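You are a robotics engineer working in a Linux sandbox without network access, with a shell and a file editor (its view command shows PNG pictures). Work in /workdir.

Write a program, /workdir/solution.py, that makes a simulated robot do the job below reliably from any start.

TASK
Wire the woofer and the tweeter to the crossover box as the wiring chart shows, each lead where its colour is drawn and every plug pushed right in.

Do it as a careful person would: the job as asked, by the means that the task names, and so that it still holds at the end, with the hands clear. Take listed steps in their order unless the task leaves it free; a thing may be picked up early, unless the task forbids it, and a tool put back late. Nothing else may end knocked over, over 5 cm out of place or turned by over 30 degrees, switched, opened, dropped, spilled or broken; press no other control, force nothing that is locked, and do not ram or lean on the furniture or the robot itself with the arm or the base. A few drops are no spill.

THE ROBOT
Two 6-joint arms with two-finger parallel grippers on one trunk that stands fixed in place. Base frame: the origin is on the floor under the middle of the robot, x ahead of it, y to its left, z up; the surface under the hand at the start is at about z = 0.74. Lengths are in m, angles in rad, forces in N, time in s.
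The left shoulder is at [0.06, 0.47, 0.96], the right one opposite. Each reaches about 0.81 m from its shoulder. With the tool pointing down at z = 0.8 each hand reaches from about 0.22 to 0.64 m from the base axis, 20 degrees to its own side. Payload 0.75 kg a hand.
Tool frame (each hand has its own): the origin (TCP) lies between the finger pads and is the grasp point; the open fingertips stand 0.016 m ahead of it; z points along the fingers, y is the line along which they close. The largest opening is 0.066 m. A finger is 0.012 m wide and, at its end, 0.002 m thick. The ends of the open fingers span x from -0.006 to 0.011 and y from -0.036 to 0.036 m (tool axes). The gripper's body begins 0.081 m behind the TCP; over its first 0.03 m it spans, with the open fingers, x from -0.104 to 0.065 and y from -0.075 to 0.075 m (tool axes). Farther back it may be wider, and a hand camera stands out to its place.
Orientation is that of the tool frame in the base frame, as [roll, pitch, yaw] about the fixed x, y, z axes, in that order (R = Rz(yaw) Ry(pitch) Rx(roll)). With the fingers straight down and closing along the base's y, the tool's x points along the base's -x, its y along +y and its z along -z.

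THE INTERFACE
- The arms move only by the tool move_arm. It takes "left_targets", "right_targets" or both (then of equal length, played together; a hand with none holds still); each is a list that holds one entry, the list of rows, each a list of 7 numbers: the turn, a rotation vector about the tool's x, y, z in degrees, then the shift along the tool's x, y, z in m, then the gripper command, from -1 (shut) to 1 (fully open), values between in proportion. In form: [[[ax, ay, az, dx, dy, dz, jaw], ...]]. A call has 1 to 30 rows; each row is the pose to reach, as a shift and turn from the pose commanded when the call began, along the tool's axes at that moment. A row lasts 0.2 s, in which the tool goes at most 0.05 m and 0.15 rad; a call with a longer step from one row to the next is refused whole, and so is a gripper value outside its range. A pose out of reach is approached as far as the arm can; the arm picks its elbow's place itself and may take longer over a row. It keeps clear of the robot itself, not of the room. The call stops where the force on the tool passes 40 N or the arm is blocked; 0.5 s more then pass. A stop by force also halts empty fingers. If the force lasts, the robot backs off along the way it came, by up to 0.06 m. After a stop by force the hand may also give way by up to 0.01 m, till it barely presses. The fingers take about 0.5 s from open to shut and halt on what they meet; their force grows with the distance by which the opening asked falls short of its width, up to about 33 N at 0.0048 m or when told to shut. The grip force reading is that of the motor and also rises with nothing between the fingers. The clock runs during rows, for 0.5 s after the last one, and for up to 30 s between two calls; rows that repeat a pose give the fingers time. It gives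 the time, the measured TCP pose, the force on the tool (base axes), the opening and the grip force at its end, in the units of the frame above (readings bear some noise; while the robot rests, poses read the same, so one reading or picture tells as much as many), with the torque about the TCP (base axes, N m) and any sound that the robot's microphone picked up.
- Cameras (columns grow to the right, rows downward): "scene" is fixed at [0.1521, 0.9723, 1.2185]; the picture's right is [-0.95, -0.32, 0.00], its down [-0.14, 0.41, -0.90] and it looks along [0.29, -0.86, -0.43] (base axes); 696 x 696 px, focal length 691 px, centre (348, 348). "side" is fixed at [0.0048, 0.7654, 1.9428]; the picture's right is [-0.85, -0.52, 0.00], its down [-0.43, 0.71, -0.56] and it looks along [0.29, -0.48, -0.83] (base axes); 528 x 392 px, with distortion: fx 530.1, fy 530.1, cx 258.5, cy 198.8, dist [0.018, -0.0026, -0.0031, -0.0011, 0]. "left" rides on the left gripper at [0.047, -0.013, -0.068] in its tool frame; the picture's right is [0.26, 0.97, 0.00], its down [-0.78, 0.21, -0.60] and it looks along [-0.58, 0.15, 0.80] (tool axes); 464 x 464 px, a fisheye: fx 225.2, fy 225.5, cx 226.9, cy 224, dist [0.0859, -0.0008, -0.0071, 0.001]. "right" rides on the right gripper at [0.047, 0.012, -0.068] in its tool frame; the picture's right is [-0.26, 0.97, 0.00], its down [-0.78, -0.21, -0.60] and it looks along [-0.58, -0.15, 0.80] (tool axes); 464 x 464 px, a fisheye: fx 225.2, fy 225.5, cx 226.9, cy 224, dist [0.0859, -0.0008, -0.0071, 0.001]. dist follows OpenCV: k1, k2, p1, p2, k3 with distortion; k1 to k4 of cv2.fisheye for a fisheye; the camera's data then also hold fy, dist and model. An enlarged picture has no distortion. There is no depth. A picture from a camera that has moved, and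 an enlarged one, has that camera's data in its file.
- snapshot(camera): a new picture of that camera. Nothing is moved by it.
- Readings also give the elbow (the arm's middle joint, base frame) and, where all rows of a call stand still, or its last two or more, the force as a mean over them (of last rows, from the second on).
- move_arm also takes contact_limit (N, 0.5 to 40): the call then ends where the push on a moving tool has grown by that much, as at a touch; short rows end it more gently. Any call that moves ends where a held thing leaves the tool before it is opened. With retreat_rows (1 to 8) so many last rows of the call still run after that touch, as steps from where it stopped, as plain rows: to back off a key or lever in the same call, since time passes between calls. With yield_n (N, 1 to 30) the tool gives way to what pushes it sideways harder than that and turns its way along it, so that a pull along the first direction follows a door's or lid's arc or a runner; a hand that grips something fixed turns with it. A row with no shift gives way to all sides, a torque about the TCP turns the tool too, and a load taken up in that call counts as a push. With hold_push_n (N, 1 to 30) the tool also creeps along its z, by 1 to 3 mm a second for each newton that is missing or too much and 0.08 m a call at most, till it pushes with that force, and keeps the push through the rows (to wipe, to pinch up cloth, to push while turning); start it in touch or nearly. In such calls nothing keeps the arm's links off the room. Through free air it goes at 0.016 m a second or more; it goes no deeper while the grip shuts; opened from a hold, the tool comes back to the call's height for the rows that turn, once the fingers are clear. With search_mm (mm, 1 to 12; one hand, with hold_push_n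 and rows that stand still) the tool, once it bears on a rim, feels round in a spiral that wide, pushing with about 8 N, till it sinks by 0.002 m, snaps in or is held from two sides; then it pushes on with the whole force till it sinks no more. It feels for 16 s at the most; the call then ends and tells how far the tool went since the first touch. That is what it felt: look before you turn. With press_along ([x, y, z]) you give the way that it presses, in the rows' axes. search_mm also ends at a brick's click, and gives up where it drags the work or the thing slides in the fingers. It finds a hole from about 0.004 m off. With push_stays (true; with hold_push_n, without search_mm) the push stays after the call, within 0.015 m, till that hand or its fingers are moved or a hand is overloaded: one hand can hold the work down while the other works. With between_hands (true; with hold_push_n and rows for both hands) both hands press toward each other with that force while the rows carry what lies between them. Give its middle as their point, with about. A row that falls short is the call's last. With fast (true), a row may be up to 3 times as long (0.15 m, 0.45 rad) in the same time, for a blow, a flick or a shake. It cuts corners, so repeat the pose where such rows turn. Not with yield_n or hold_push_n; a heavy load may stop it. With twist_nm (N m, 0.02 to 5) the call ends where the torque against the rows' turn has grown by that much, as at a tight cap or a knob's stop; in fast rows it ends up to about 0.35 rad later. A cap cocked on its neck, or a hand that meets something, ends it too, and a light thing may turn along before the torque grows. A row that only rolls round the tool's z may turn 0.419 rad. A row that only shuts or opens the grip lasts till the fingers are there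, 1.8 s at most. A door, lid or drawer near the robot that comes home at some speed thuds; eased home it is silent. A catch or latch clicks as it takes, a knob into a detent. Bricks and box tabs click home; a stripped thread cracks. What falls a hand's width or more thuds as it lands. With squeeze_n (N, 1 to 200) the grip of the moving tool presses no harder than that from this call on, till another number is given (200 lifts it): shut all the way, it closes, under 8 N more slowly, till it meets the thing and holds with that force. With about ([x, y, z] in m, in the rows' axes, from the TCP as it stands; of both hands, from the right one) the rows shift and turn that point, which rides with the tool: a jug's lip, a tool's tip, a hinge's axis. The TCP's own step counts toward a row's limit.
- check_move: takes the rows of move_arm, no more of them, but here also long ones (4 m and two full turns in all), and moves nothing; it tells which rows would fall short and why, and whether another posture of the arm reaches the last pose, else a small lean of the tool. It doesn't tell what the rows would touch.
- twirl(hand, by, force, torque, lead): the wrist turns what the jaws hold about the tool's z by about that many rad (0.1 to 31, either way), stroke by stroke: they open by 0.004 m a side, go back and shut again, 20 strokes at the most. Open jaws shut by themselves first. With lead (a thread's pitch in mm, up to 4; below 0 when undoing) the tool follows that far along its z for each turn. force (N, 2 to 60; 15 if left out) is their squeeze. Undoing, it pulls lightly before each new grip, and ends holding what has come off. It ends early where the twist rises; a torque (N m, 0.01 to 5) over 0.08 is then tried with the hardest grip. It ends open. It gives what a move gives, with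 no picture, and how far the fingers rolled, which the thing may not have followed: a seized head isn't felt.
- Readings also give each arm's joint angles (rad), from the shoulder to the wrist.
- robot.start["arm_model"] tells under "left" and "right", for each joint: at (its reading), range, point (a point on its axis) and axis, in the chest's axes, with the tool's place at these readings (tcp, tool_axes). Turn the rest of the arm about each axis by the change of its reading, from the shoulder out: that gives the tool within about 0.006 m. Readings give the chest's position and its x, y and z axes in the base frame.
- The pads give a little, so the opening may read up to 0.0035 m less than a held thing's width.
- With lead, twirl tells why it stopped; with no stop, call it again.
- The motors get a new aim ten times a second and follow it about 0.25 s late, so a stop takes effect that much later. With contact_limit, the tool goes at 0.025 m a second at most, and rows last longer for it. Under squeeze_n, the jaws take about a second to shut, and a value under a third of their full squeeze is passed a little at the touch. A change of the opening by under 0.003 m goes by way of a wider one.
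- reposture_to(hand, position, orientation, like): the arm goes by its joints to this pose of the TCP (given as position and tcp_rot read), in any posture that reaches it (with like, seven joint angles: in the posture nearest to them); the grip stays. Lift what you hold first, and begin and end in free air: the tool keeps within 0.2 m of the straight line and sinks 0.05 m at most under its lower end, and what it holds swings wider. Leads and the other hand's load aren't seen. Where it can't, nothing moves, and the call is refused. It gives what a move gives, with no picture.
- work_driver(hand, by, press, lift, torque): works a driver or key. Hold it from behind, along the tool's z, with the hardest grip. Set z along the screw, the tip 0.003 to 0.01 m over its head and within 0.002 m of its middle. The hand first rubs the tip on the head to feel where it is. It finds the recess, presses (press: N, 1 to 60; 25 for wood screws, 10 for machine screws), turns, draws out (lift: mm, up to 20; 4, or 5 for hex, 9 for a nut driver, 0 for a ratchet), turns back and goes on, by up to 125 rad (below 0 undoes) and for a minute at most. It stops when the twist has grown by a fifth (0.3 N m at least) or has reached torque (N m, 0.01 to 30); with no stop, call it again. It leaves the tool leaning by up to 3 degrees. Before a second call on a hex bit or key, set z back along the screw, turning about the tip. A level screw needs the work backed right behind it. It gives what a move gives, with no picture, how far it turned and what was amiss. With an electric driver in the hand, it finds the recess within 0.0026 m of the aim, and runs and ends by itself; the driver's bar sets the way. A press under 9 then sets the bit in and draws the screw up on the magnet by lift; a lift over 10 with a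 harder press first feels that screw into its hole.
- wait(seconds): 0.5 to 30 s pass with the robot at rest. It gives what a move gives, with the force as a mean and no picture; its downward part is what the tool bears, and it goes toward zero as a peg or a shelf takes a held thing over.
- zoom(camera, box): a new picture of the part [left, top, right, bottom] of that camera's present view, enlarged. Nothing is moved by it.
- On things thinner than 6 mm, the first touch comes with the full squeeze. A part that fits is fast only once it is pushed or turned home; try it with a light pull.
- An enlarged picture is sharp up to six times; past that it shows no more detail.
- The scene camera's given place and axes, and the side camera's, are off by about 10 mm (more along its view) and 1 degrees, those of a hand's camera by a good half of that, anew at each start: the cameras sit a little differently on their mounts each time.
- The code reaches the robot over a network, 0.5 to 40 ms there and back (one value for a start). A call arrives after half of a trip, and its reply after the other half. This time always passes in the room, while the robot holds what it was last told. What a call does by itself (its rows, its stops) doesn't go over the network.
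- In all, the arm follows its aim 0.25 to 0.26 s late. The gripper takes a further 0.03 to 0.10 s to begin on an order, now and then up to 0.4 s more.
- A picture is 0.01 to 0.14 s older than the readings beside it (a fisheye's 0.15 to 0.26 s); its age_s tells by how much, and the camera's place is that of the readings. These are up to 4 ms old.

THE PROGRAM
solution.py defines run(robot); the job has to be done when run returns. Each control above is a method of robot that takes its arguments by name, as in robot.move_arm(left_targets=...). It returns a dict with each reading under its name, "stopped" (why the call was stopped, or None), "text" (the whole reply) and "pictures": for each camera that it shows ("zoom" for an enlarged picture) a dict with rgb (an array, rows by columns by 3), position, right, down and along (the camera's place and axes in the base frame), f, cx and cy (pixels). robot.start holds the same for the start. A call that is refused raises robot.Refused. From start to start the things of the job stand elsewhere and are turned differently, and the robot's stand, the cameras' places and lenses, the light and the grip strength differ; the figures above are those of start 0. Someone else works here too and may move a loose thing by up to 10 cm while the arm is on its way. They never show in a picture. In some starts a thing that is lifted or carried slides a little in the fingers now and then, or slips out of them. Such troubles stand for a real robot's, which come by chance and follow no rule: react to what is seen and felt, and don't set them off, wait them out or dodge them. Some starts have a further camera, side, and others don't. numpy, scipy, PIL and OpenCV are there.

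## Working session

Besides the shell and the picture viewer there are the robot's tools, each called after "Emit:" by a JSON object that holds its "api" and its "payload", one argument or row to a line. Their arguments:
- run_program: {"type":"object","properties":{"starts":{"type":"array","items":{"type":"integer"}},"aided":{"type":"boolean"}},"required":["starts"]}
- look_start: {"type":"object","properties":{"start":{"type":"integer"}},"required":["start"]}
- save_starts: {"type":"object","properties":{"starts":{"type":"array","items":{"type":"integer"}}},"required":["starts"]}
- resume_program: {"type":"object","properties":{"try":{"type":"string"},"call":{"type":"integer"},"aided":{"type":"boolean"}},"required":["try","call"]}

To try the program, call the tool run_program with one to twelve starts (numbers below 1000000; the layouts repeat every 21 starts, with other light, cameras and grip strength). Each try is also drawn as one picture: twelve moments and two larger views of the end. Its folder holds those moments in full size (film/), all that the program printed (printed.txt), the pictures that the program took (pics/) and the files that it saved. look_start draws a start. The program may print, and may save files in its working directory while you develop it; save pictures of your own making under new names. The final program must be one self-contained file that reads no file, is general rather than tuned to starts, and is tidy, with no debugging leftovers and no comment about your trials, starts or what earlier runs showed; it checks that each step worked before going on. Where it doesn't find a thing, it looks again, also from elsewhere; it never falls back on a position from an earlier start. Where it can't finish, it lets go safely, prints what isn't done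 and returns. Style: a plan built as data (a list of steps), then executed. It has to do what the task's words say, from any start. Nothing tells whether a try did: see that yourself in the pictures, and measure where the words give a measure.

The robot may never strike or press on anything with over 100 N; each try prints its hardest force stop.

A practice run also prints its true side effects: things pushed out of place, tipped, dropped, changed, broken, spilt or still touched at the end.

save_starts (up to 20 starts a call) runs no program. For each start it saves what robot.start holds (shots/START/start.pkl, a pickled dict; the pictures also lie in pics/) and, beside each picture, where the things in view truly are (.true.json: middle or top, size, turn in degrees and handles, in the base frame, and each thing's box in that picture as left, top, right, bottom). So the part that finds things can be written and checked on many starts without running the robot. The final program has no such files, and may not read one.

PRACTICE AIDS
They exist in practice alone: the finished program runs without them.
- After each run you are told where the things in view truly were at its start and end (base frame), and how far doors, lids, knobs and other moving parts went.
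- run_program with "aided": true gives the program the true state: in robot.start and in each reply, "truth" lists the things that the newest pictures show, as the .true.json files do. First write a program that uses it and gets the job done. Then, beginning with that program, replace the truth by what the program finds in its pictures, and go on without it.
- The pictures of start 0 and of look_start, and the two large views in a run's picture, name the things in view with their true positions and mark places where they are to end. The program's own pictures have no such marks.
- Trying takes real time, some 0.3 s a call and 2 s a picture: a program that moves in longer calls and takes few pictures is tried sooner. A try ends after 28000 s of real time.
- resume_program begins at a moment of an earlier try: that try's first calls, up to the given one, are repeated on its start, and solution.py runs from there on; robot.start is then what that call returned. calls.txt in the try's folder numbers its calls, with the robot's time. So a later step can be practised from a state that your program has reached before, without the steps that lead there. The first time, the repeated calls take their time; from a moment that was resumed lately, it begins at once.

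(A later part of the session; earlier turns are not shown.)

View /workdir/tmp/m1.jpg

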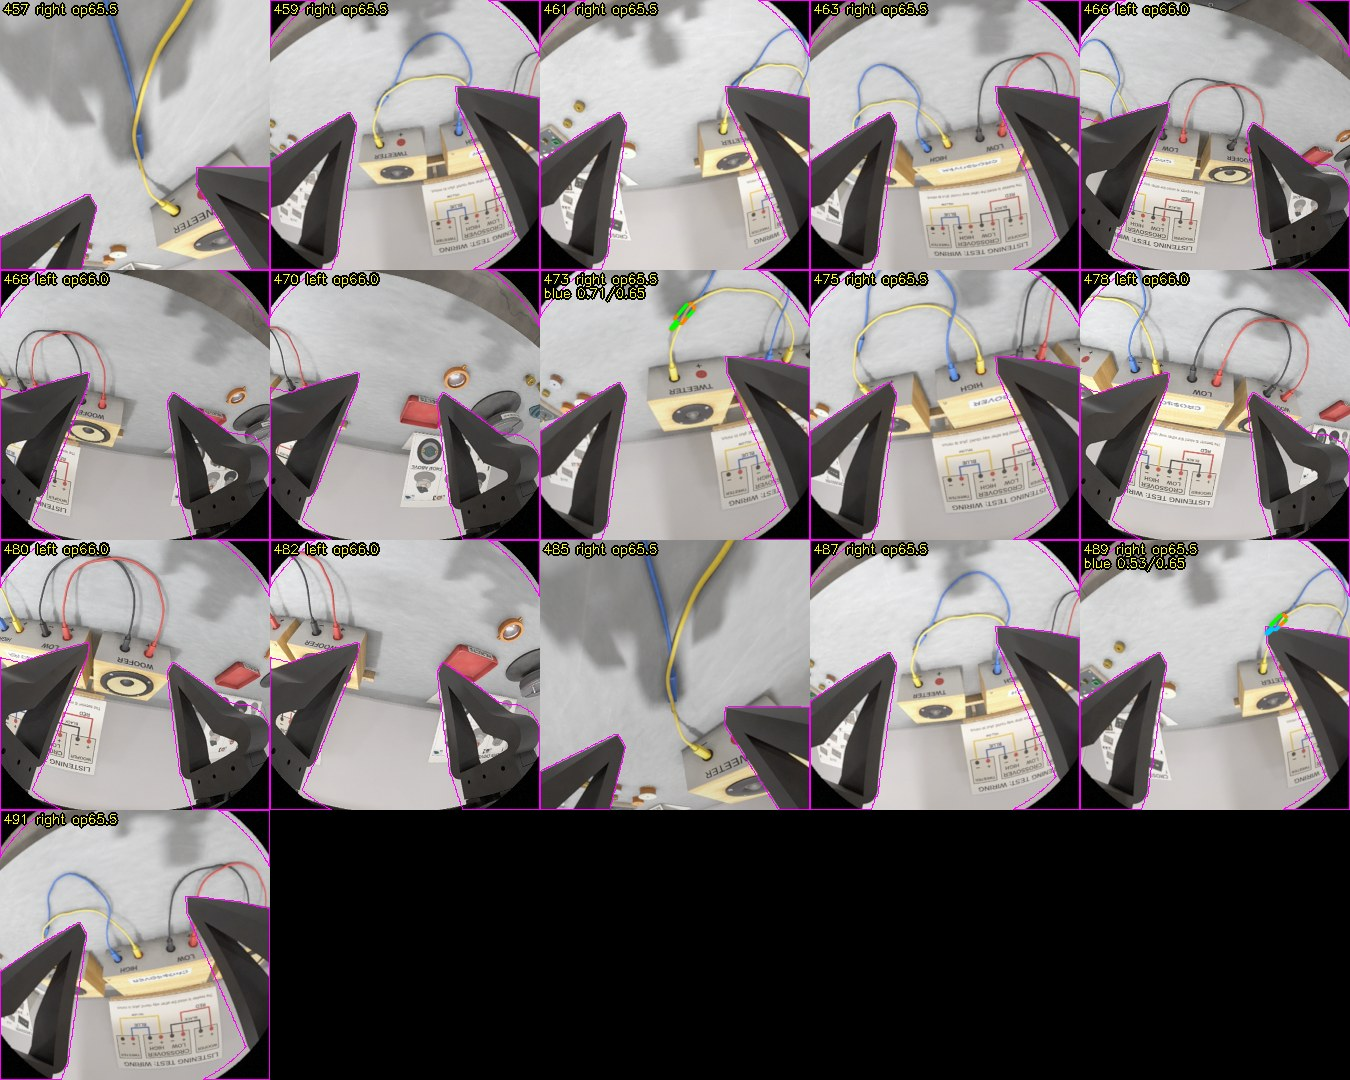

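```bash
cd /workdir/dev; ls; wc -l a_vision.py b_arm.py c_bench.py d_job.py z_dev.py; cat build.sh; for f in a_vision.py b_arm.py c_bench.py d_job.py; do diff -q $f old/026/$f; done
```

```text
a_vision.py
b_arm.py
build.sh
c_bench.py
d_job.py
gr.py
lay.py
mkstate.py
old
s_state.py
show.py
t1.py
t10.py
t11.py
t12.py
t13.py
t14.py
t15.py
t16.py
t17.py
t18.py
t19.py
t2.py
t20.py
t21.py
t22.py
t23.py
t24.py
t25.py
t26.py
t27.py
t28.py
t29.py
t3.py
t30.py
t31.py
t32.py
t33.py
t34.py
t35.py
t36.py
t37.py
t38.py
t39.py
t4.py
t40.py
t41.py
t42.py
t43.py
t44.py
t5.py
t6.py
t7.py
t8.py
t9.py
tl.py
tools.py
tr.py
x_exp1.py
x_exp2.py
x_exp3.py
x_exp4.py
x_exp5.py
x_exp6.py
x_exp7.py
z_dev.py
  521 a_vision.py
  218 b_arm.py
  155 c_bench.py
  661 d_job.py
   52 z_dev.py
 1607 total
#!/bin/bash
cd /workdir/dev; cat "$@" z_dev.py > ../solution.py; python3 -c "import ast;ast.parse(open('../solution.py').read())"
```

```bash
cd /workdir/dev; sed -n 1,420p d_job.py
```

```text
# ---------------------------------------------------------------- the job

CLEAR = TABLE + 0.125
NAMES = [box + pole for box in ("woofer", "LOW", "HIGH", "tweeter") for pole in (" +", " -")]
CROSSOVER = (1, 2)
HALF_FRONTS = (0.08, 0.066, 0.066, 0.08)
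BOX_TOP = 0.05
LIKELY = 0.58
AIMS = MM * np.array([[0, 0.4], [0, 1.4], [0, 0.4], [0, 2.6], [-1.5, 0.4], [1.5, 0.4], [0, -1.4]])
PATIENCE = 3000


class Job:
    """What is known of the bench, and the things that the robot does there. Sockets count from 0 at the left."""

    def __init__(self, robot):
        self.robot = robot
        self.arms = [Arm(robot, "left"), Arm(robot, "right")]
        self.working = None
        self.hold = None
        self.pairs = []
        self.chart = None
        self.loose = {colour: [] for colour in COLOURS}  # (score, pose) of the plugs on the table, the surest first
        self.missed = []  # where a plug was thought to lie and did not
        self.gaps = {}  # for each socket with a plug in it, how much of the pin shows
        self.fumbles = Counter()
        self.grips_tried = Counter()
        self.presses = Counter()
        self.snags = Counter()

    # ------------------------------------------------------------ the bench as known

    @property
    def time(self):
        return max(arm.reply["t"] for arm in self.arms)

    def socket(self, index):
        return self.pairs[index // 2] @ pose((0, SOCKET_SIDE * (1 - 2 * (index % 2)), 0))

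    def plugged(self, index):
        """The pose of the plug that sticks in a socket."""
        return self.socket(index) @ pose((-self.gaps[index], 0, 0)) @ SEATED

    def plugged_solids(self):
        return [apply(self.plugged(index), solid * [1.05, 1.3, 1.3]) for index in self.gaps for solid in PLUG_SOLIDS[:2]]

    def is_home(self, index):
        """Whether a plug is right in. One that has been pressed home again gets the benefit of the doubt."""
        return self.gaps.get(index, PIN) < (1.1 if self.presses[index] else 0.65) * MM

    def sticks_out(self, index):
        return index in self.gaps and not self.is_home(index)

    def open_sockets(self, colour):
        return [index for index in range(8) if self.chart[index] == colour and index not in self.gaps]

    def ends(self, colour):
        """The poses of a lead's plugs, as far as they are known."""
        return ([self.plugged(index) for index in self.gaps if self.chart[index] == colour]
                + [plug for score, plug in self.loose[colour] if score >= LIKELY])

    def on_bench(self, points, margin=2 * MM):
        """Which points lie on the open table, at least so far before the boxes."""
        free = (np.abs(points[:, 1]) < 0.65) & (points[:, 0] > 0.15)
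        for pair in self.pairs:
            local = apply(inv(pair), points)
            free &= (local[:, 0] < -margin) | (np.abs(local[:, 1]) > 0.11 + margin)
        return free & (points[:, 0] < max(pair[0, 3] for pair in self.pairs) + 0.06)

    def room(self, points):
        """The least distance from these points to the boxes."""
        gaps = []
        for pair, half in zip(self.pairs, HALF_FRONTS):
            x, y, z = apply(inv(pair), points).T
            gaps.append(np.max([-x, np.abs(y) - half, z - BOX_TOP], 0).min())
        return min(gaps)

    # ------------------------------------------------------------ choosing holds and places

    def socket_holds(self, index):
        """For each arm and pitch, the easiest way to push a plug into a socket; the easier ones of these."""
        holds = []
        for arm in self.arms:
            for pitch in np.array([16, 21, 26, 31, 37]) * DEG:
                in_hand, choices = plug_in_hand(pitch), []
                for lean in np.array([0, 10, 20, 28]) * DEG * -arm.outward:
                    pushed = self.socket(index) @ pose((15 * MM, 0, 0), (lean, 0, 0)) @ SEATED @ inv(in_hand)
                    strain = max(arm.strain(shifted(pushed, by)) for by in ((0, 0, 0), (-0.03, 0, 0.075)))
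                    choices.append(Hold(strain + 1.2 * pitch ** 2 + 2 * lean ** 2, arm, index, in_hand, lean))
                holds.append(easiest(choices))
        return [hold for hold in holds if hold.cost < easiest(holds).cost + 0.9]

    def best_hold(self, plug, holds, skews=(-24, -12, 12, 24)):
        """Of these holds, the easiest when the plug has first to be taken from where it lies."""
        others = [other for colour in COLOURS for other in self.ends(colour) if 1e-6 < apart(other, plug) < 0.1]
        fixed = [self.plugged(index) @ pose((x, 0, 0)) for index in self.gaps for x in (4 * MM, -14 * MM)
                 if apart(self.plugged(index), plug) < 0.15]
        ways = [(0, AJAR, 0), (0, 17 * MM, 0.25)] + [(skew * DEG, AJAR, (skew / 45) ** 2) for skew in skews]
        choices = []
        for hold in holds:
            for skew, opening, cost in ways:
                choice = replace(hold, skew=skew, opening=opening)
                tool = choice.tool_at(plug)
                points = hand_points(tool, opening)
                choice.cost += cost + 2 * max(0, 1 - min(self.room(points), room_by_plugs(points, fixed)) / (4 * MM)) ** 2
                choice.cost += 0.3 * np.clip(1 - room_by_plugs(points, others) / (3 * MM), 0, 2) ** 2
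                if not choices or choice.cost < easiest(choices).cost:
                    choice.cost += 0.7 * max(hold.arm.strain(drawn_up(tool, height)) for height in (0, 0.08)) ** 1.5
                    choices.append(choice)
        return easiest(choices)

    def moving_hold(self, plug, index):
        """A hold on the barrel, the sleeve, the pin or the cable by which to move a plug; each time another one."""
        holds = {}
        for back in np.array([2, 10, 20, -22, 34]) * MM:
            choices = [Hold(pitch ** 2, arm, index, plug_in_hand(pitch, back))
                       for arm in self.arms for pitch in np.array([3, 16, 26, 37]) * DEG]
            holds[back] = self.best_hold(plug, choices, skews=(-24, 24) * int(back == 2 * MM))
        back = min(holds, key=lambda back: holds[back].cost + 15 * abs(back) + 0.7 * self.grips_tried[index, back])
        self.grips_tried[index, back] += 1
        return holds[back]

    def free_spot(self, hold):
        """A place before the boxes to lay the plug in the hand, clear of the other leads and handy for its socket."""
        colour, here = self.chart[hold.index], (hold.arm.tool @ hold.plug)[:3, 3]
        lines = [lead_line(*self.ends(other)) for other in COLOURS if other != colour and len(self.ends(other)) == 2]
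        side = 1 if hold.index == self.chart.index(colour) else -1

        def awkwardness(spot):
            cost = 2 * np.linalg.norm(spot[:2, 3] - here[:2]) + 2 * apart(spot, self.socket(hold.index))
            cost += sum(0.6 * np.exp(-(np.linalg.norm(line - spot[:2, 3], axis=1).min() / 0.025) ** 2) for line in lines)
            for twin in self.ends(colour):
                cost += 30 * (max(0, apart(spot, twin) - 0.25) + max(0, 0.04 - side * (spot[1, 3] - twin[1, 3])))
            return cost + hold.arm.strain(shifted(spot @ inv(hold.taken), (0, 0, 0.06)))

        places = grid(self.socket(hold.index)[0, 3] + np.arange(-8, 0) * 0.022, here[1] + span(0.18, 0.03), [TABLE + HALF_WIDTH])
        places = places[self.on_bench(places, 0.065) & ~self.on_bench(places, 0.125)]
        spots = sorted((level(place, yaw) for place in places for yaw in span(20 * DEG, 20 * DEG)), key=awkwardness)[:40]
        if not spots:
            return lying(hold.arm.tool @ hold.taken)
        holds = self.socket_holds(hold.index)
        return min(spots, key=lambda spot: awkwardness(spot) + self.best_hold(spot, holds, skews=()).cost)

    # ------------------------------------------------------------ getting about

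    def park(self, arm):
        arm.travel(hand_pose((0.32, 0.44 * arm.outward, 0.97), pitch=10 * DEG), CLEAR + 0.03, FULL_OPENING)

    def use(self, arm):
        """Makes room for this arm."""
        if self.working not in (None, arm):
            self.park(self.working)
        self.working = arm
        return arm

    def clear_hands(self):
        if self.working:
            self.park(self.working)
        self.working = None

    def let_go(self):
        """After a trouble: leaves the plug in its socket or lays it down, and lifts the open hand."""
        arm, hold = self.working, self.hold
        if arm is None:
            return
        try:
            if hold:
                arm.grip(0)
                if arm.opening > 2 * MM and not (hold.index in self.gaps and self.tip()[0] > 7 * MM):
                    self.gaps.pop(hold.index, None)
                    self.lay_down()
        finally:
            self.hold = None
            arm.grip(max(AJAR, arm.opening))
            arm.go(shifted(arm.tool, (-0.008, 0, max(0.01, CLEAR - arm.tool[2, 3]))), pace=0.02)

    # ------------------------------------------------------------ looking round

    def calibrate_cameras(self):
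        for arm in self.arms:
            self.park(arm)
            for turn in (25, -50, 0):
                picture = self.robot.snapshot(camera=arm.side)["pictures"][arm.side]
                mount = calibrate_mount(picture, arm.mount, arm.opening)
                if mount is not None:
                    arm.mount = mount
                    break
                arm.go(arm.tool @ pose(turn=(0, 0, turn * DEG)))
            else:
                raise Trouble(f"the {arm.side} camera does not show its fingers")

    def find_boxes(self):
        sightings = []
        for x, places in ((0.36, (0.29, 0.07)), (0.33, (0.4, 0.17))):
            for arm in self.arms:
                for y in np.multiply(places, arm.outward):
                    self.use(arm).travel(hand_pose((x, y, 0.88), pitch=42 * DEG), CLEAR, FULL_OPENING)
                    for side in (0.075, -0.075):
                        view = arm.look(np.array([0.52, y + side, TABLE + SOCKET_HEIGHT]), 0.26)
                        sightings += [Sighting(arm, fit) for fit in find_pairs(view)]
            if len(group_sightings(sightings)) == 4:
                break
        else:
            raise Trouble("the four pairs of sockets are not all in sight")
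        self.pairs = calibrate(self.arms, sightings)
        for arm in self.arms[::-1]:
            for pair in self.pairs[::-arm.outward]:
                spot = pair @ hand_pose((-0.085, 0, 0.05), pitch=22 * DEG)
                if arm.strain(spot) < 1:
                    self.use(arm).travel(spot, CLEAR)
                    sightings += [Sighting(arm, fit) for fit in find_pairs(arm.look(pair[:3, 3] - (0, 0, 0.01), 0.14))]
        self.pairs = calibrate(self.arms, sightings)
        note("pairs", pairs=self.pairs, n=len(sightings), offsets=[a.offsets for a in self.arms])  #DEV
        if len(self.pairs) != 4 or abs(apart(*self.pairs[1:3]) - 0.128) > 0.012:
            raise Trouble("the sockets seen are not those of a crossover between two speakers")

    def read_wiring(self):
        crossover = upright((self.pairs[1] + self.pairs[2]) / 2)
        for arm in sorted(self.arms, key=lambda arm: -arm.outward * crossover[1, 3]):
            for back, yaw in ((0.14, 0), (0.2, 8), (0.2, -8)):
                spot = crossover @ hand_pose((-back, -0.02 * arm.outward, 0.14), (yaw - 5 * arm.outward) * DEG, 35 * DEG)
                self.use(arm).travel(spot, CLEAR, FULL_OPENING)
                self.chart = read_chart(arm.look(apply(crossover, (0.25, 0, 0.13)), 0.48), crossover)
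                if self.chart:
                    return
        raise Trouble("the wiring chart could not be read")

    def doubt(self, colour, plug):
        """What speaks against a plug there: it was missed there before, or would lie in a box, far aside or off its lead."""
        aside = not self.pairs[3][1, 3] - 0.15 < plug[1, 3] < self.pairs[0][1, 3] + 0.15
        in_box = self.room(plug[None, :3, 3]) < 3.5 * MM
        too_far = any(apart(plug, self.plugged(index)) > CABLE_LENGTH + 0.06 for index in self.gaps if self.chart[index] == colour)
        return 0.1 * sum(apart(plug, spot) < 0.02 for spot in self.missed) + 0.2 * (aside or in_box) + too_far

    def note_plugs(self, view, colours):
        """Adds what a view shows to the loose plugs."""
        view.hidden += hull_mask(view, self.plugged_solids(), 1)
        found = find_plugs(view, colours, self.on_bench)
        note("plugs", found=[(c, s, f.pose, f.share) for c, s, f in found], fits=[(f.pose, f.points, f.good, f.seen) for _, _, f in found])  #DEV
        for colour in colours:
            fresh = [(score - self.doubt(colour, fit.pose), lying(fit.pose)) for seen, score, fit in found if seen == colour]
            kept = []
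            for score, plug in sorted(fresh + self.loose[colour], key=lambda entry: -entry[0]):
                if score > 0.45 and all(np.linalg.norm(apply(inv(other), plug[:3, 3]) / (3, 1, 1)) > 0.011 for _, other in kept):
                    kept.append((score, plug))
            self.loose[colour] = kept[:len(self.open_sockets(colour))]

    def find_leads(self, colours=tuple(COLOURS), near=0.5):
        """Looks the table over, beginning near that y, till the loose plugs of these colours are found."""

        def lacking(sure):
            return [c for c in colours if sum(score > sure for score, _ in self.loose[c]) < len(self.open_sockets(c))]

        self.loose.update({colour: [] for colour in colours})
        for x, pitch, places in ((0.31, 12, (0.06, 0.24, 0.42)), (0.38, 20, (0.0, 0.15, 0.33)), (0.27, 2, (0.13, 0.33, 0.53))):
            for y in sorted(set(places) | set(np.negative(places)), key=lambda y: abs(y - near)):
                arm = self.use(self.arms[int(y < 0)])
                arm.travel(hand_pose((x, y, 0.92), pitch=pitch * DEG), CLEAR, FULL_OPENING)
                self.note_plugs(arm.look(), lacking(0.8))
                if not lacking(0.65):
                    break
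            note("loose", loose=self.loose)  #DEV
            if not lacking(LIKELY):
                return
        if lacking(0):
            raise Trouble(f"not all {' and '.join(lacking(0))} plugs are in sight")

    def plug_for(self, index):
        """Where the plug for a socket lies: of a lead's two, the left one goes to the left socket."""
        colour = self.chart[index]
        if len(self.loose[colour]) < len(self.open_sockets(colour)):
            self.find_leads([colour], self.socket(index)[1, 3])
        return sorted((plug for _, plug in self.loose[colour]), key=lambda T: -T[1, 3])[self.open_sockets(colour).index(index)]

    def seek_pair(self, view, own, reach):
        """The pose in a view of the pair with this number, within reach of where it was; None if it does not show."""
        pair, near, view = self.pairs[own], reach < 0.01, copy(view)
        plugs = self.plugged_solids()
        if self.hold:
            in_hand = [apply(self.hold.arm.tool @ self.hold.plug, solid) for solid in PLUG_SOLIDS]
            view.hidden = view.hidden + hull_mask(view, in_hand, 2)
        if near:
            view.hidden = view.hidden + hull_mask(view, plugs, 2)
        steps = span(reach, 1.5 * MM if near else 2.5 * MM)
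        moves = grid(steps, steps, span(2 * MM * near, 2 * MM), span(0 if near else min(8 * reach, 0.4), 5 * DEG))
        poses = np.array([pair @ level(move[:3], move[3]) for move in moves])
        scores = pair_scores(view, poses)
        if reach > 0.1 and own in CROSSOVER:
            scores += 0.5 * pair_scores(view, poses @ inv(pair) @ self.pairs[3 - own])
        guess = poses[np.argmax(scores)]
        if not near:
            view.hidden = view.hidden + hull_mask(view, [apply(guess @ inv(pair), solid) for solid in plugs])
        fit = fit_pair(view, guess, [5 * MM, 5 * MM, 2 * MM, 0.5 * DEG, 0.5 * DEG, 2 * DEG])
        note("fit", what="pair", fits=[(fit.pose, fit.points, fit.good, fit.seen)], change=np.r_[(inv(pair) @ fit.pose)[:3, 3], turn_of(inv(pair) @ fit.pose)], share=fit.share, cov=fit.covariance, score=scores.max(), pose=fit.pose, index=own)  #DEV
        plain = fit.share > 0.6 and fit.good.sum() >= (22 if fit.share >= 0.85 else 45)
        as_known = fit.share > 0.4 and fit.good.sum() >= 22 and scores.max() > 0.35 and apart(pair, fit.pose) < 2 * MM
        within = np.abs(apply(inv(pair), fit.pose[:3, 3])).max() < reach + 4 * MM
        return fit.pose if (plain and within) or as_known else None

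    def sight_pair(self, arm, index):
        """Finds the pair with this socket again, from farther off if need be, and goes with it if it has moved."""
        own = index // 2
        stand = inv(upright(self.pairs[own])) @ arm.tool
        for back, reach, size in ((0, 8 * MM, 0.125), (0.015, 20 * MM, 0.18), (0.1, 0.11, 0.36), (0.01, 8 * MM, 0.14)):
            pair = self.pairs[own]
            if back:
                arm.travel(shifted(upright(pair) @ stand, (-back, 0, min(back, 0.04))), CLEAR)
            view = arm.look(apply(pair, (-0.008, 0, -0.008)), size)
            found = self.seek_pair(view, own, reach)
            if found is not None:
                if own in CROSSOVER:
                    self.pairs[3 - own] = upright(found) @ inv(upright(pair)) @ self.pairs[3 - own]
                self.pairs[own] = found
                if reach < 0.1:
                    return view
        raise Trouble(f"the socket {NAMES[index]} is not in sight")

    def measure_gap(self, view, index):
        """Notes how much of the pin still shows at a socket, or that no plug is in it."""
        view.hidden += hull_mask(view, [apply(self.socket(index), ring(0, 12.5))])
        fit = track_plug(view, self.chart[index], self.socket(index) @ SEATED, grid(np.arange(-14, 2) * MM, [0], [0]),
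                         [(0, 0, 0)], [10 * MM, 0.4 * MM, 0.4 * MM, 10 * DEG, 1.5 * DEG, 1.5 * DEG], pin=False)
        note("fit", what="gap", fits=[(fit.pose, fit.points, fit.good, fit.seen)], change=fit.change, share=fit.share, index=index)  #DEV
        if fit.share > 0.55:
            self.gaps[index] = max(0, -fit.change[0])
        elif fit.share < 0.3:
            self.gaps.pop(index, None)

    def inspect(self, *indices):
        """Looks at sockets of one pair from above."""
        hold = easiest(self.socket_holds(indices[0]))
        spot = self.socket(indices[0]) @ pose(turn=(hold.lean, 0, 0)) @ SEATED @ inv(hold.plug)
        aside = np.mean([self.socket(index)[:3, 3] for index in indices], 0) - self.socket(indices[0])[:3, 3]
        self.use(hold.arm).travel(shifted(spot, aside + (-0.006, 0, 0.07)), CLEAR, FULL_OPENING)
        view = self.sight_pair(hold.arm, indices[0])
        for index in indices:
            self.measure_gap(view, index)

    # ------------------------------------------------------------ taking a plug

    def come_over(self, index):
        """Brings a hand over the plug for a socket, and gives the plug's pose as seen from there."""
        colour, holds = self.chart[index], self.socket_holds(index)
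        for _ in range(4):
            plug = self.plug_for(index)
            taker, facing = self.best_hold(plug, holds).arm, level(plug[:3, 3], np.clip(yaw_of(plug), -0.7, 0.7))
            spots = [(arm, facing @ hand_pose((-0.08 * pitch, 0, 0.115), pitch=pitch), pitch)
                     for arm in self.arms for pitch in np.array([16, 26, 37]) * DEG]
            arm, spot, _ = min(spots, key=lambda s: s[0].strain(s[1]) + 0.7 * (s[0] is not taker) + s[2] ** 2)
            self.use(arm).travel(spot, CLEAR, FULL_OPENING)
            self.loose = {c: [(min(score, LIKELY), T) for score, T in found if apart(T, plug) > 0.05]
                          for c, found in self.loose.items()}
            self.note_plugs(arm.look(plug[:3, 3], 0.26), [c for c in COLOURS if self.open_sockets(c)])
            if all(apart(T, plug) > 0.03 for _, T in self.loose[colour]):
                self.missed.append(plug)
            elif len(self.loose[colour]) == len(self.open_sockets(colour)) and apart(self.plug_for(index), plug) < 0.03:
                return self.plug_for(index)
        raise Trouble(f"the {colour} plug could not be made out")

    def follow_plug(self, arm, colour, plug, reach):
        """The pose of a plug on the table, and its view from close by. It may lie tilted, or have been turned."""
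        view = arm.look(plug[:3, 3], 0.075 + 2 * reach)
        fit = track_plug(view, colour, plug, grid(span(reach, MM), span(reach, MM), [0]),
                         grid([0], [0], span(9 * DEG, 3 * DEG)), [reach, reach, 1.2 * MM, 3 * DEG, 1.5 * DEG, 6 * DEG])
        if fit.share < 0.75:
            wide = track_plug(view, colour, lying(plug), grid(span(12 * MM, 1.5 * MM), span(12 * MM, 1.5 * MM), [0, 4 * MM]),
                              grid([0], span(14 * DEG, 7 * DEG), span(30 * DEG, 5 * DEG)),
                              [12 * MM, 12 * MM, 3 * MM, 3 * DEG, 10 * DEG, 20 * DEG])
            fit = wide if wide.share > fit.share + 0.08 else fit
        note("fit", what="follow", fits=[(fit.pose, fit.points, fit.good, fit.seen)], share=fit.share, change=fit.change, pose=fit.pose, colour=colour)  #DEV
        if fit.share < 0.5:
            raise Trouble(f"the {colour} plug is not where it lay")
        return fit.pose, view

    def way_back(self, view, plug, index):
        """The shift that gets a plug out from under other leads, short of pulling on a finished one behind the fingers."""
        length = np.clip(plug[0, 3] - self.socket(index)[0, 3] + 0.21, 0, 0.048)
        pixels = view.project(apply(plug, grid(span(36 * MM, MM), [0], [4 * MM])))
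        for colour in COLOURS:
            slack = CABLE_LENGTH - sum(apart(plug, end @ pose((-0.025, 0, 0))) for end in self.ends(colour))
            shows = np.nan_to_num(sample(view.tint(colour) * (view.hidden < 0.5), pixels))
            if not self.open_sockets(colour) and slack > 0 and shows[:36].max() >= max(0.5, shows[36:].max()):
                length = min(length, max(0, slack - 0.03) / 1.6)
        return -length * (plug[:3, 0] if plug[0, 0] > 0.5 else np.eye(3)[0])

    def grasp(self, plug, hold):
        """Takes a plug off the table. The fingers come down shut, so that no other lead gets between them."""
        arm, colour = self.use(hold.arm), self.chart[hold.index]
        note("hold", index=hold.index, cost=hold.cost, side=hold.arm.side, plug=hold.plug, lean=hold.lean, skew=hold.skew, opening=hold.opening, at=plug)  #DEV
        if hold.cost > 4:
            raise Trouble(f"no hand can take the {colour} plug as it lies")
        arm.travel(drawn_up(hold.tool_at(plug), 0.07), CLEAR, 2 * MM)
        arm.go(drawn_up(hold.tool_at(plug), 0.019), pace=0.015, rest=1)
        arm.grip(hold.opening)
        seen, view = self.follow_plug(arm, colour, plug, 8 * MM)
        arm.go(drawn_up(hold.tool_at(lying(seen)), 0.014), rest=2 * (hold.opening < AJAR))
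        for _ in range(4):
            tool, sag = hold.tool_at(lying(seen)), arm.sag
            if abs(yaw_of(inv(plug) @ seen)) > 12 * DEG and self.room(hand_points(tool, hold.opening)) < 0:
                raise Trouble(f"the {colour} plug has been turned")
            arm.go(tool, pace=0.007, free=False)
            landed = arm.force[2] > 6
            if landed:
                arm.relax(sag)
            seen, view = self.follow_plug(arm, colour, seen, 4 * MM)
            miss = (inv(lying(seen)) @ arm.tool @ hold.taken)[:3, 3]
            if np.all(np.abs(miss) < MM * np.array([2.5, 2.5, 3.5 if landed else 1.8])):
                break
        if np.abs(miss).max() > 5 * MM:
            raise Trouble(f"the fingers do not get round the {colour} plug")
        self.hold, hold.plug = hold, squared_up(inv(arm.tool) @ seen)
        arm.grip(0)
        if arm.opening < 2 * MM:
            raise Trouble(f"the fingers have missed the {colour} plug")
        self.loose[colour] = [entry for entry in self.loose[colour] if entry[1] is not plug]
        back = self.way_back(view, lying(seen), hold.index)
        note("back", back=back)  #DEV
        arm.go(*(shifted(arm.tool, share * back + (0, 0, up)) for share, up in ((0.12, 0.004), (0.85, 0.008), (1, 0.045))), pace=0.012)
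```

```bash
cd /workdir/dev; sed -n 420,661p d_job.py
```

```text
        arm.go(*(shifted(arm.tool, share * back + (0, 0, up)) for share, up in ((0.12, 0.004), (0.85, 0.008), (1, 0.045))), pace=0.012)

    def put_down(self, spot):
        arm, colour = self.hold.arm, self.chart[self.hold.index]
        tool = spot @ inv(self.hold.taken)
        arm.go(shifted(tool, (0, 0, 0.03)), rest=1)
        arm.go(shifted(tool, (0, 0, 2 * MM)), pace=0.008, rest=0)
        self.hold = None
        self.loose[colour] = (self.loose[colour] + [(LIKELY, spot)])[:len(self.open_sockets(colour))]
        arm.grip(AJAR)
        arm.go(drawn_up(arm.tool, 0.05), pace=0.015, rest=0)

    def carry(self, goal, height):
        """Carries the plug in the hand a little at a time. If a lead pulls at it, goes back and puts it down."""
        hold, arm, path = self.hold, self.hold.arm, [self.hold.arm.tool]
        for corner in arm.route(goal, height):
            if not np.allclose(corner, path[-1]):
                path += between(path[-1], corner, 0.04, 0.5)
        for count, tool in enumerate(path[1:]):
            arm.go(tool, rest=0, free=False)
            note("tug", tug=arm.tug, force=arm.force)  #DEV
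            if arm.tug > 6.5 + 4 * self.snags[hold.index]:
                self.snags[hold.index] += 1
                passed = [T for T in path[:count] if self.on_bench((T @ hold.taken)[None, :3, 3], 0.06)]
                slack = (path[:1] + passed)[-1]
                arm.go(slack, free=False)
                self.put_down(lying(slack @ hold.taken))
                raise Trouble(f"a lead pulls at the {self.chart[hold.index]} plug")

    def lay_down(self):
        """Lays the plug in the hand at a free place."""
        hold, arm = self.hold, self.hold.arm
        if self.tip()[0] > -0.03:
            arm.go(arm.tool @ pose(-0.035 * hold.plug[:3, 0]), pace=0.012, rest=0)
        spot = self.free_spot(hold)
        note("lay", spot=spot, at=arm.tool @ hold.plug)  #DEV
        self.carry(spot @ inv(hold.taken), TABLE + 0.085)
        self.put_down(spot)

    def check_hold(self):
        """Sees that the plug is in the hand, and how it sits there."""
        arm, colour = self.hold.arm, self.chart[self.hold.index]
        if not 9 * MM < arm.opening < 14.5 * MM:
            raise Trouble(f"the fingers are {arm.opening / MM:.0f} mm apart, which is not the width of a plug")
        guess = arm.tool @ squared_up(self.hold.plug)
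        view = arm.look(apply(guess, (3 * MM, 0, 0)), 0.07)
        fit = fit_plug(view, colour, guess, [1.5 * MM, 0.3 * MM, 0.7 * MM, 2 * DEG, 1.5 * DEG, 0.7 * DEG])
        if fit.share < 0.75 or abs(fit.change[4]) > 2.5 * DEG:
            fit = track_plug(view, colour, guess, grid(span(8 * MM, MM), [0], span(3 * MM, MM)),
                             grid([0], span(25 * DEG, 5 * DEG), [0]), [4 * MM, 0.3 * MM, 1.5 * MM, 2 * DEG, 8 * DEG, 0.7 * DEG])
        note("fit", what="hold", fits=[(fit.pose, fit.points, fit.good, fit.seen)], held=inv(arm.tool) @ fit.pose, share=fit.share, cov=fit.covariance, change=fit.change, pose=fit.pose, colour=colour)  #DEV
        if fit.share < 0.5:
            raise Trouble(f"the {colour} plug does not show between the fingers as it should")
        self.hold.plug = inv(arm.tool) @ fit.pose

    def take(self, index):
        """Takes the plug for a socket. One that lies badly, or has just been fumbled, is first moved to a better place."""
        plug, holds = self.come_over(index), self.socket_holds(index)
        self.fumbles[index] += 1
        for moves in range(2):
            fumbled = moves == 0 and self.fumbles[index] % 2 == 0
            if fumbled or self.best_hold(plug, holds).cost > easiest(holds).cost + 1.5 + moves:
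                self.grasp(plug, self.moving_hold(plug, index))
                self.lay_down()
                plug = self.come_over(index)
        self.grasp(plug, self.best_hold(plug, holds))
        self.check_hold()
        if abs((inv(self.hold.taken) @ self.hold.plug)[0, 3]) > 7 * MM:
            raise Trouble(f"the fingers hold the {self.chart[index]} plug too near an end")
        self.fumbles[index] = 0

    # ------------------------------------------------------------ plugging in

    def tool_for(self, *tip):
        """The tool's pose that has the pin along the socket's axis, with its tip there in the socket's frame."""
        return self.socket(self.hold.index) @ pose(tip - TIP, (self.hold.lean, 0, 0)) @ inv(self.hold.plug)

    def tip(self):
        return apply(inv(self.socket(self.hold.index)) @ self.hold.arm.tool @ self.hold.plug, TIP)

    def finger_room(self, tool):
        return self.room(hand_points(tool, 2 * HALF_WIDTH))

    def run_up(self, depths, aim):
        """Steps along the axis through free air; gives the force that the joints' friction shows meanwhile."""
        arm, forces = self.hold.arm, []
        for depth in depths:
            arm.go(self.tool_for(depth, *aim), pace=0.006, gain=0.7)
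            note("step", what="run", tip=self.tip(), force=arm.force)  #DEV
            forces.append(arm.force)
        return np.mean(forces[-3:], 0)

    def push(self, aim, drag):
        """Pushes the plug in step by step till it has snapped home, giving way sideways once the pin is in.

        Gives how much of the pin is thought to show then, or None if the pin has met the socket's rim.
        """
        arm, axes = self.hold.arm, self.socket(self.hold.index)[:3, :3]
        sag, heading = arm.sag, arm.heading
        tip, load, owed, since_snap = self.tip(), np.zeros(3), 0, 0
        try:
            for _ in range(30):
                entered = tip[0] > 4 * MM
                if entered and np.all(arm.heading[:3] == heading[:3]):
                    arm.give_way(axes @ (np.clip(load, -5, 5) * (0, 0.9, 1.3)))
                arm.go(self.tool_for(tip[0] + 2.5 * MM, *(tip[1:] if entered else aim)), pace=0.006, gain=0.8, free=False)
                gained, tip = self.tip()[0] - tip[0], self.tip()
                load = axes.T @ (arm.force - drag)
                owed += 2.5 * MM - gained
                since_snap += since_snap > 0 or "snap" in (arm.reply.get("heard") or "")
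                note("step", what="push", tip=tip, force=load, owed=owed)  #DEV
                if since_snap > 3 or (since_snap > 1 and load[0] < -12):
                    break
                if since_snap == 0 and tip[0] < 7 * MM and owed > (5.5 if tip[0] < 3.2 * MM else 10) * MM:
                    return None
                too_hard = load[0] < -26 or (tip[0] > PIN and np.linalg.norm(arm.force) > 30)
                if too_hard or (since_snap == 0 and tip[0] > PIN + 7 * MM) or self.finger_room(arm.tool) < 0:
                    break
            return 0 if since_snap else max(2 * MM, PIN - tip[0])
        finally:
            arm.relax(sag)

    def put_in(self):
        arm, index = self.hold.arm, self.hold.index
        self.carry(self.tool_for(-0.035, 0, 0.075), CLEAR)
        for aim in AIMS:
            arm.go(self.tool_for(-0.022, 0, 0.075), self.tool_for(0.002, 0, 0.075))
            self.sight_pair(arm, index)
            arm.go(self.tool_for(-0.024, 0, 0.065), self.tool_for(-0.03, *aim), self.tool_for(-0.02, *aim), pace=0.02)
            self.check_hold()
            half_in = self.tool_for(PIN / 2, 0, 0)
            if self.finger_room(half_in) < 2 * MM or arm.strain(half_in) > self.hold.cost + 1:
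                raise Trouble(f"the {self.chart[index]} plug has slid too far in the fingers")
            drag = self.run_up(MM * np.array([-14, -9, -5, -2]), aim)
            self.gaps[index] = PIN / 2
            gap = self.push(aim, drag)
            if gap is not None:
                return self.leave(gap)
            arm.go(self.tool_for(-0.02, *self.tip()[1:]), pace=0.008, rest=0)
            del self.gaps[index]
        raise Trouble(f"the {self.chart[index]} plug does not find the socket {NAMES[index]}")

    def leave(self, gap):
        """Lets go of a plug in its socket, and looks how far it is in."""
        arm, index = self.hold.arm, self.hold.index
        self.hold, self.gaps[index] = None, gap
        arm.grip(AJAR)
        arm.go(shifted(arm.tool, (-0.004, 0, 0.025)), pace=0.015, rest=0)
        arm.go(shifted(arm.tool, (-0.002, 0, 0.035)), opening=FULL_OPENING, rest=3)
        self.measure_gap(self.sight_pair(arm, index), index)

    def take_in_socket(self, index):
        """Takes hold of a plug that sticks in its socket; gives the force that the joints' friction shows."""
        hold, depth = easiest(self.socket_holds(index)), PIN - self.gaps[index]
        arm, self.hold = self.use(hold.arm), hold
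        arm.travel(self.tool_for(depth - 0.012, 0, 0.03), CLEAR - 0.02, AJAR, rest=1)
        arm.go(self.tool_for(depth - 0.012, 0, 0), pace=0.01, rest=0)
        drag = self.run_up(depth + MM * np.array([-7, -3, 0]), (0, 0))
        hold.plug = hold.plug @ pose((depth - self.tip()[0], 0, 0))
        arm.grip(0)
        return drag

    def press_home(self, index):
        self.presses[index] += 1
        gap = self.push((0, 0), self.take_in_socket(index))
        self.leave(self.gaps[index] if gap is None else gap)

    def pull_out(self, index):
        """Draws a plug that will not go right in out again, and lays it down."""
        self.presses[index] = 0
        self.take_in_socket(index)
        self.hold.arm.go(self.tool_for(-0.02, 0, 0), pace=0.004)
        self.check_hold()
        del self.gaps[index]
        self.lay_down()

    # ------------------------------------------------------------ the steps

    def connect(self, index):
        """Sees to it that the plug which the chart shows at a socket is right in."""
        if self.sticks_out(index):
            self.inspect(index)
        if self.gaps.get(index, 0) > 2 * MM and self.presses[index] >= 4:
            self.pull_out(index)
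        if index not in self.gaps:
            self.take(index)
            self.put_in()
        for _ in range(2):
            if self.sticks_out(index):
                self.press_home(index)
        if not self.is_home(index):
            raise Trouble(f"the {self.chart[index]} plug is not right in the socket {NAMES[index]}")

    def wiring_steps(self):
        lies = [self.plug_for(index) for index in range(8)]
        goals = [self.socket(index) @ SEATED for index in range(8)]
        return [Step(f"the {self.chart[index]} plug in {NAMES[index]}", self.connect, (index,))
                for index in wiring_order(self.chart, lies, goals)]


# ---------------------------------------------------------------- the plan

Step = namedtuple("Step", "name action arguments", defaults=[()])


def execute(job, plan, tries):
    """Runs the steps, each up to so many times; gives those that did not work."""
    failed = []
    for step in plan:
        for _ in range(tries if job.time < PATIENCE else 1):
            try:
                note("step", what="begin", name=step.name)  #DEV
                step.action(*step.arguments)
                break
            except (Trouble, job.robot.Refused) as trouble:
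                print(f"{step.name}: {trouble}")
                note("trouble", text=f"{step.name}: {trouble}")  #DEV
                try:
                    job.let_go()
                except (Trouble, job.robot.Refused) as trouble:
                    print(f"letting go: {trouble}")
                    note("trouble", text=f"letting go: {trouble}")  #DEV
        else:
            failed.append(step)
    return failed


def run(robot):
    job = Job(robot)
    survey = [Step("the hand cameras", job.calibrate_cameras), Step("the boxes", job.find_boxes),
              Step("the chart", job.read_wiring), Step("the leads", job.find_leads)]
    if not any(execute(job, [step], 3) for step in survey):
        wiring = job.wiring_steps()
        checks = [Step(f"a look at {NAMES[index][:-2]}", job.inspect, (index, index + 1)) for index in (6, 4, 2, 0)]
        for _ in range(3):
            execute(job, wiring, 4)
            execute(job, checks, 2)
            if all(map(job.is_home, range(8))) or job.time > PATIENCE:
                break
    execute(job, [Step("the hands clear", job.clear_hands)], 2)
    undone = [NAMES[index] for index in range(8) if not job.is_home(index)]
    print("Not done: the plugs for " + ", ".join(undone) if undone else "All eight plugs are right in.")
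```

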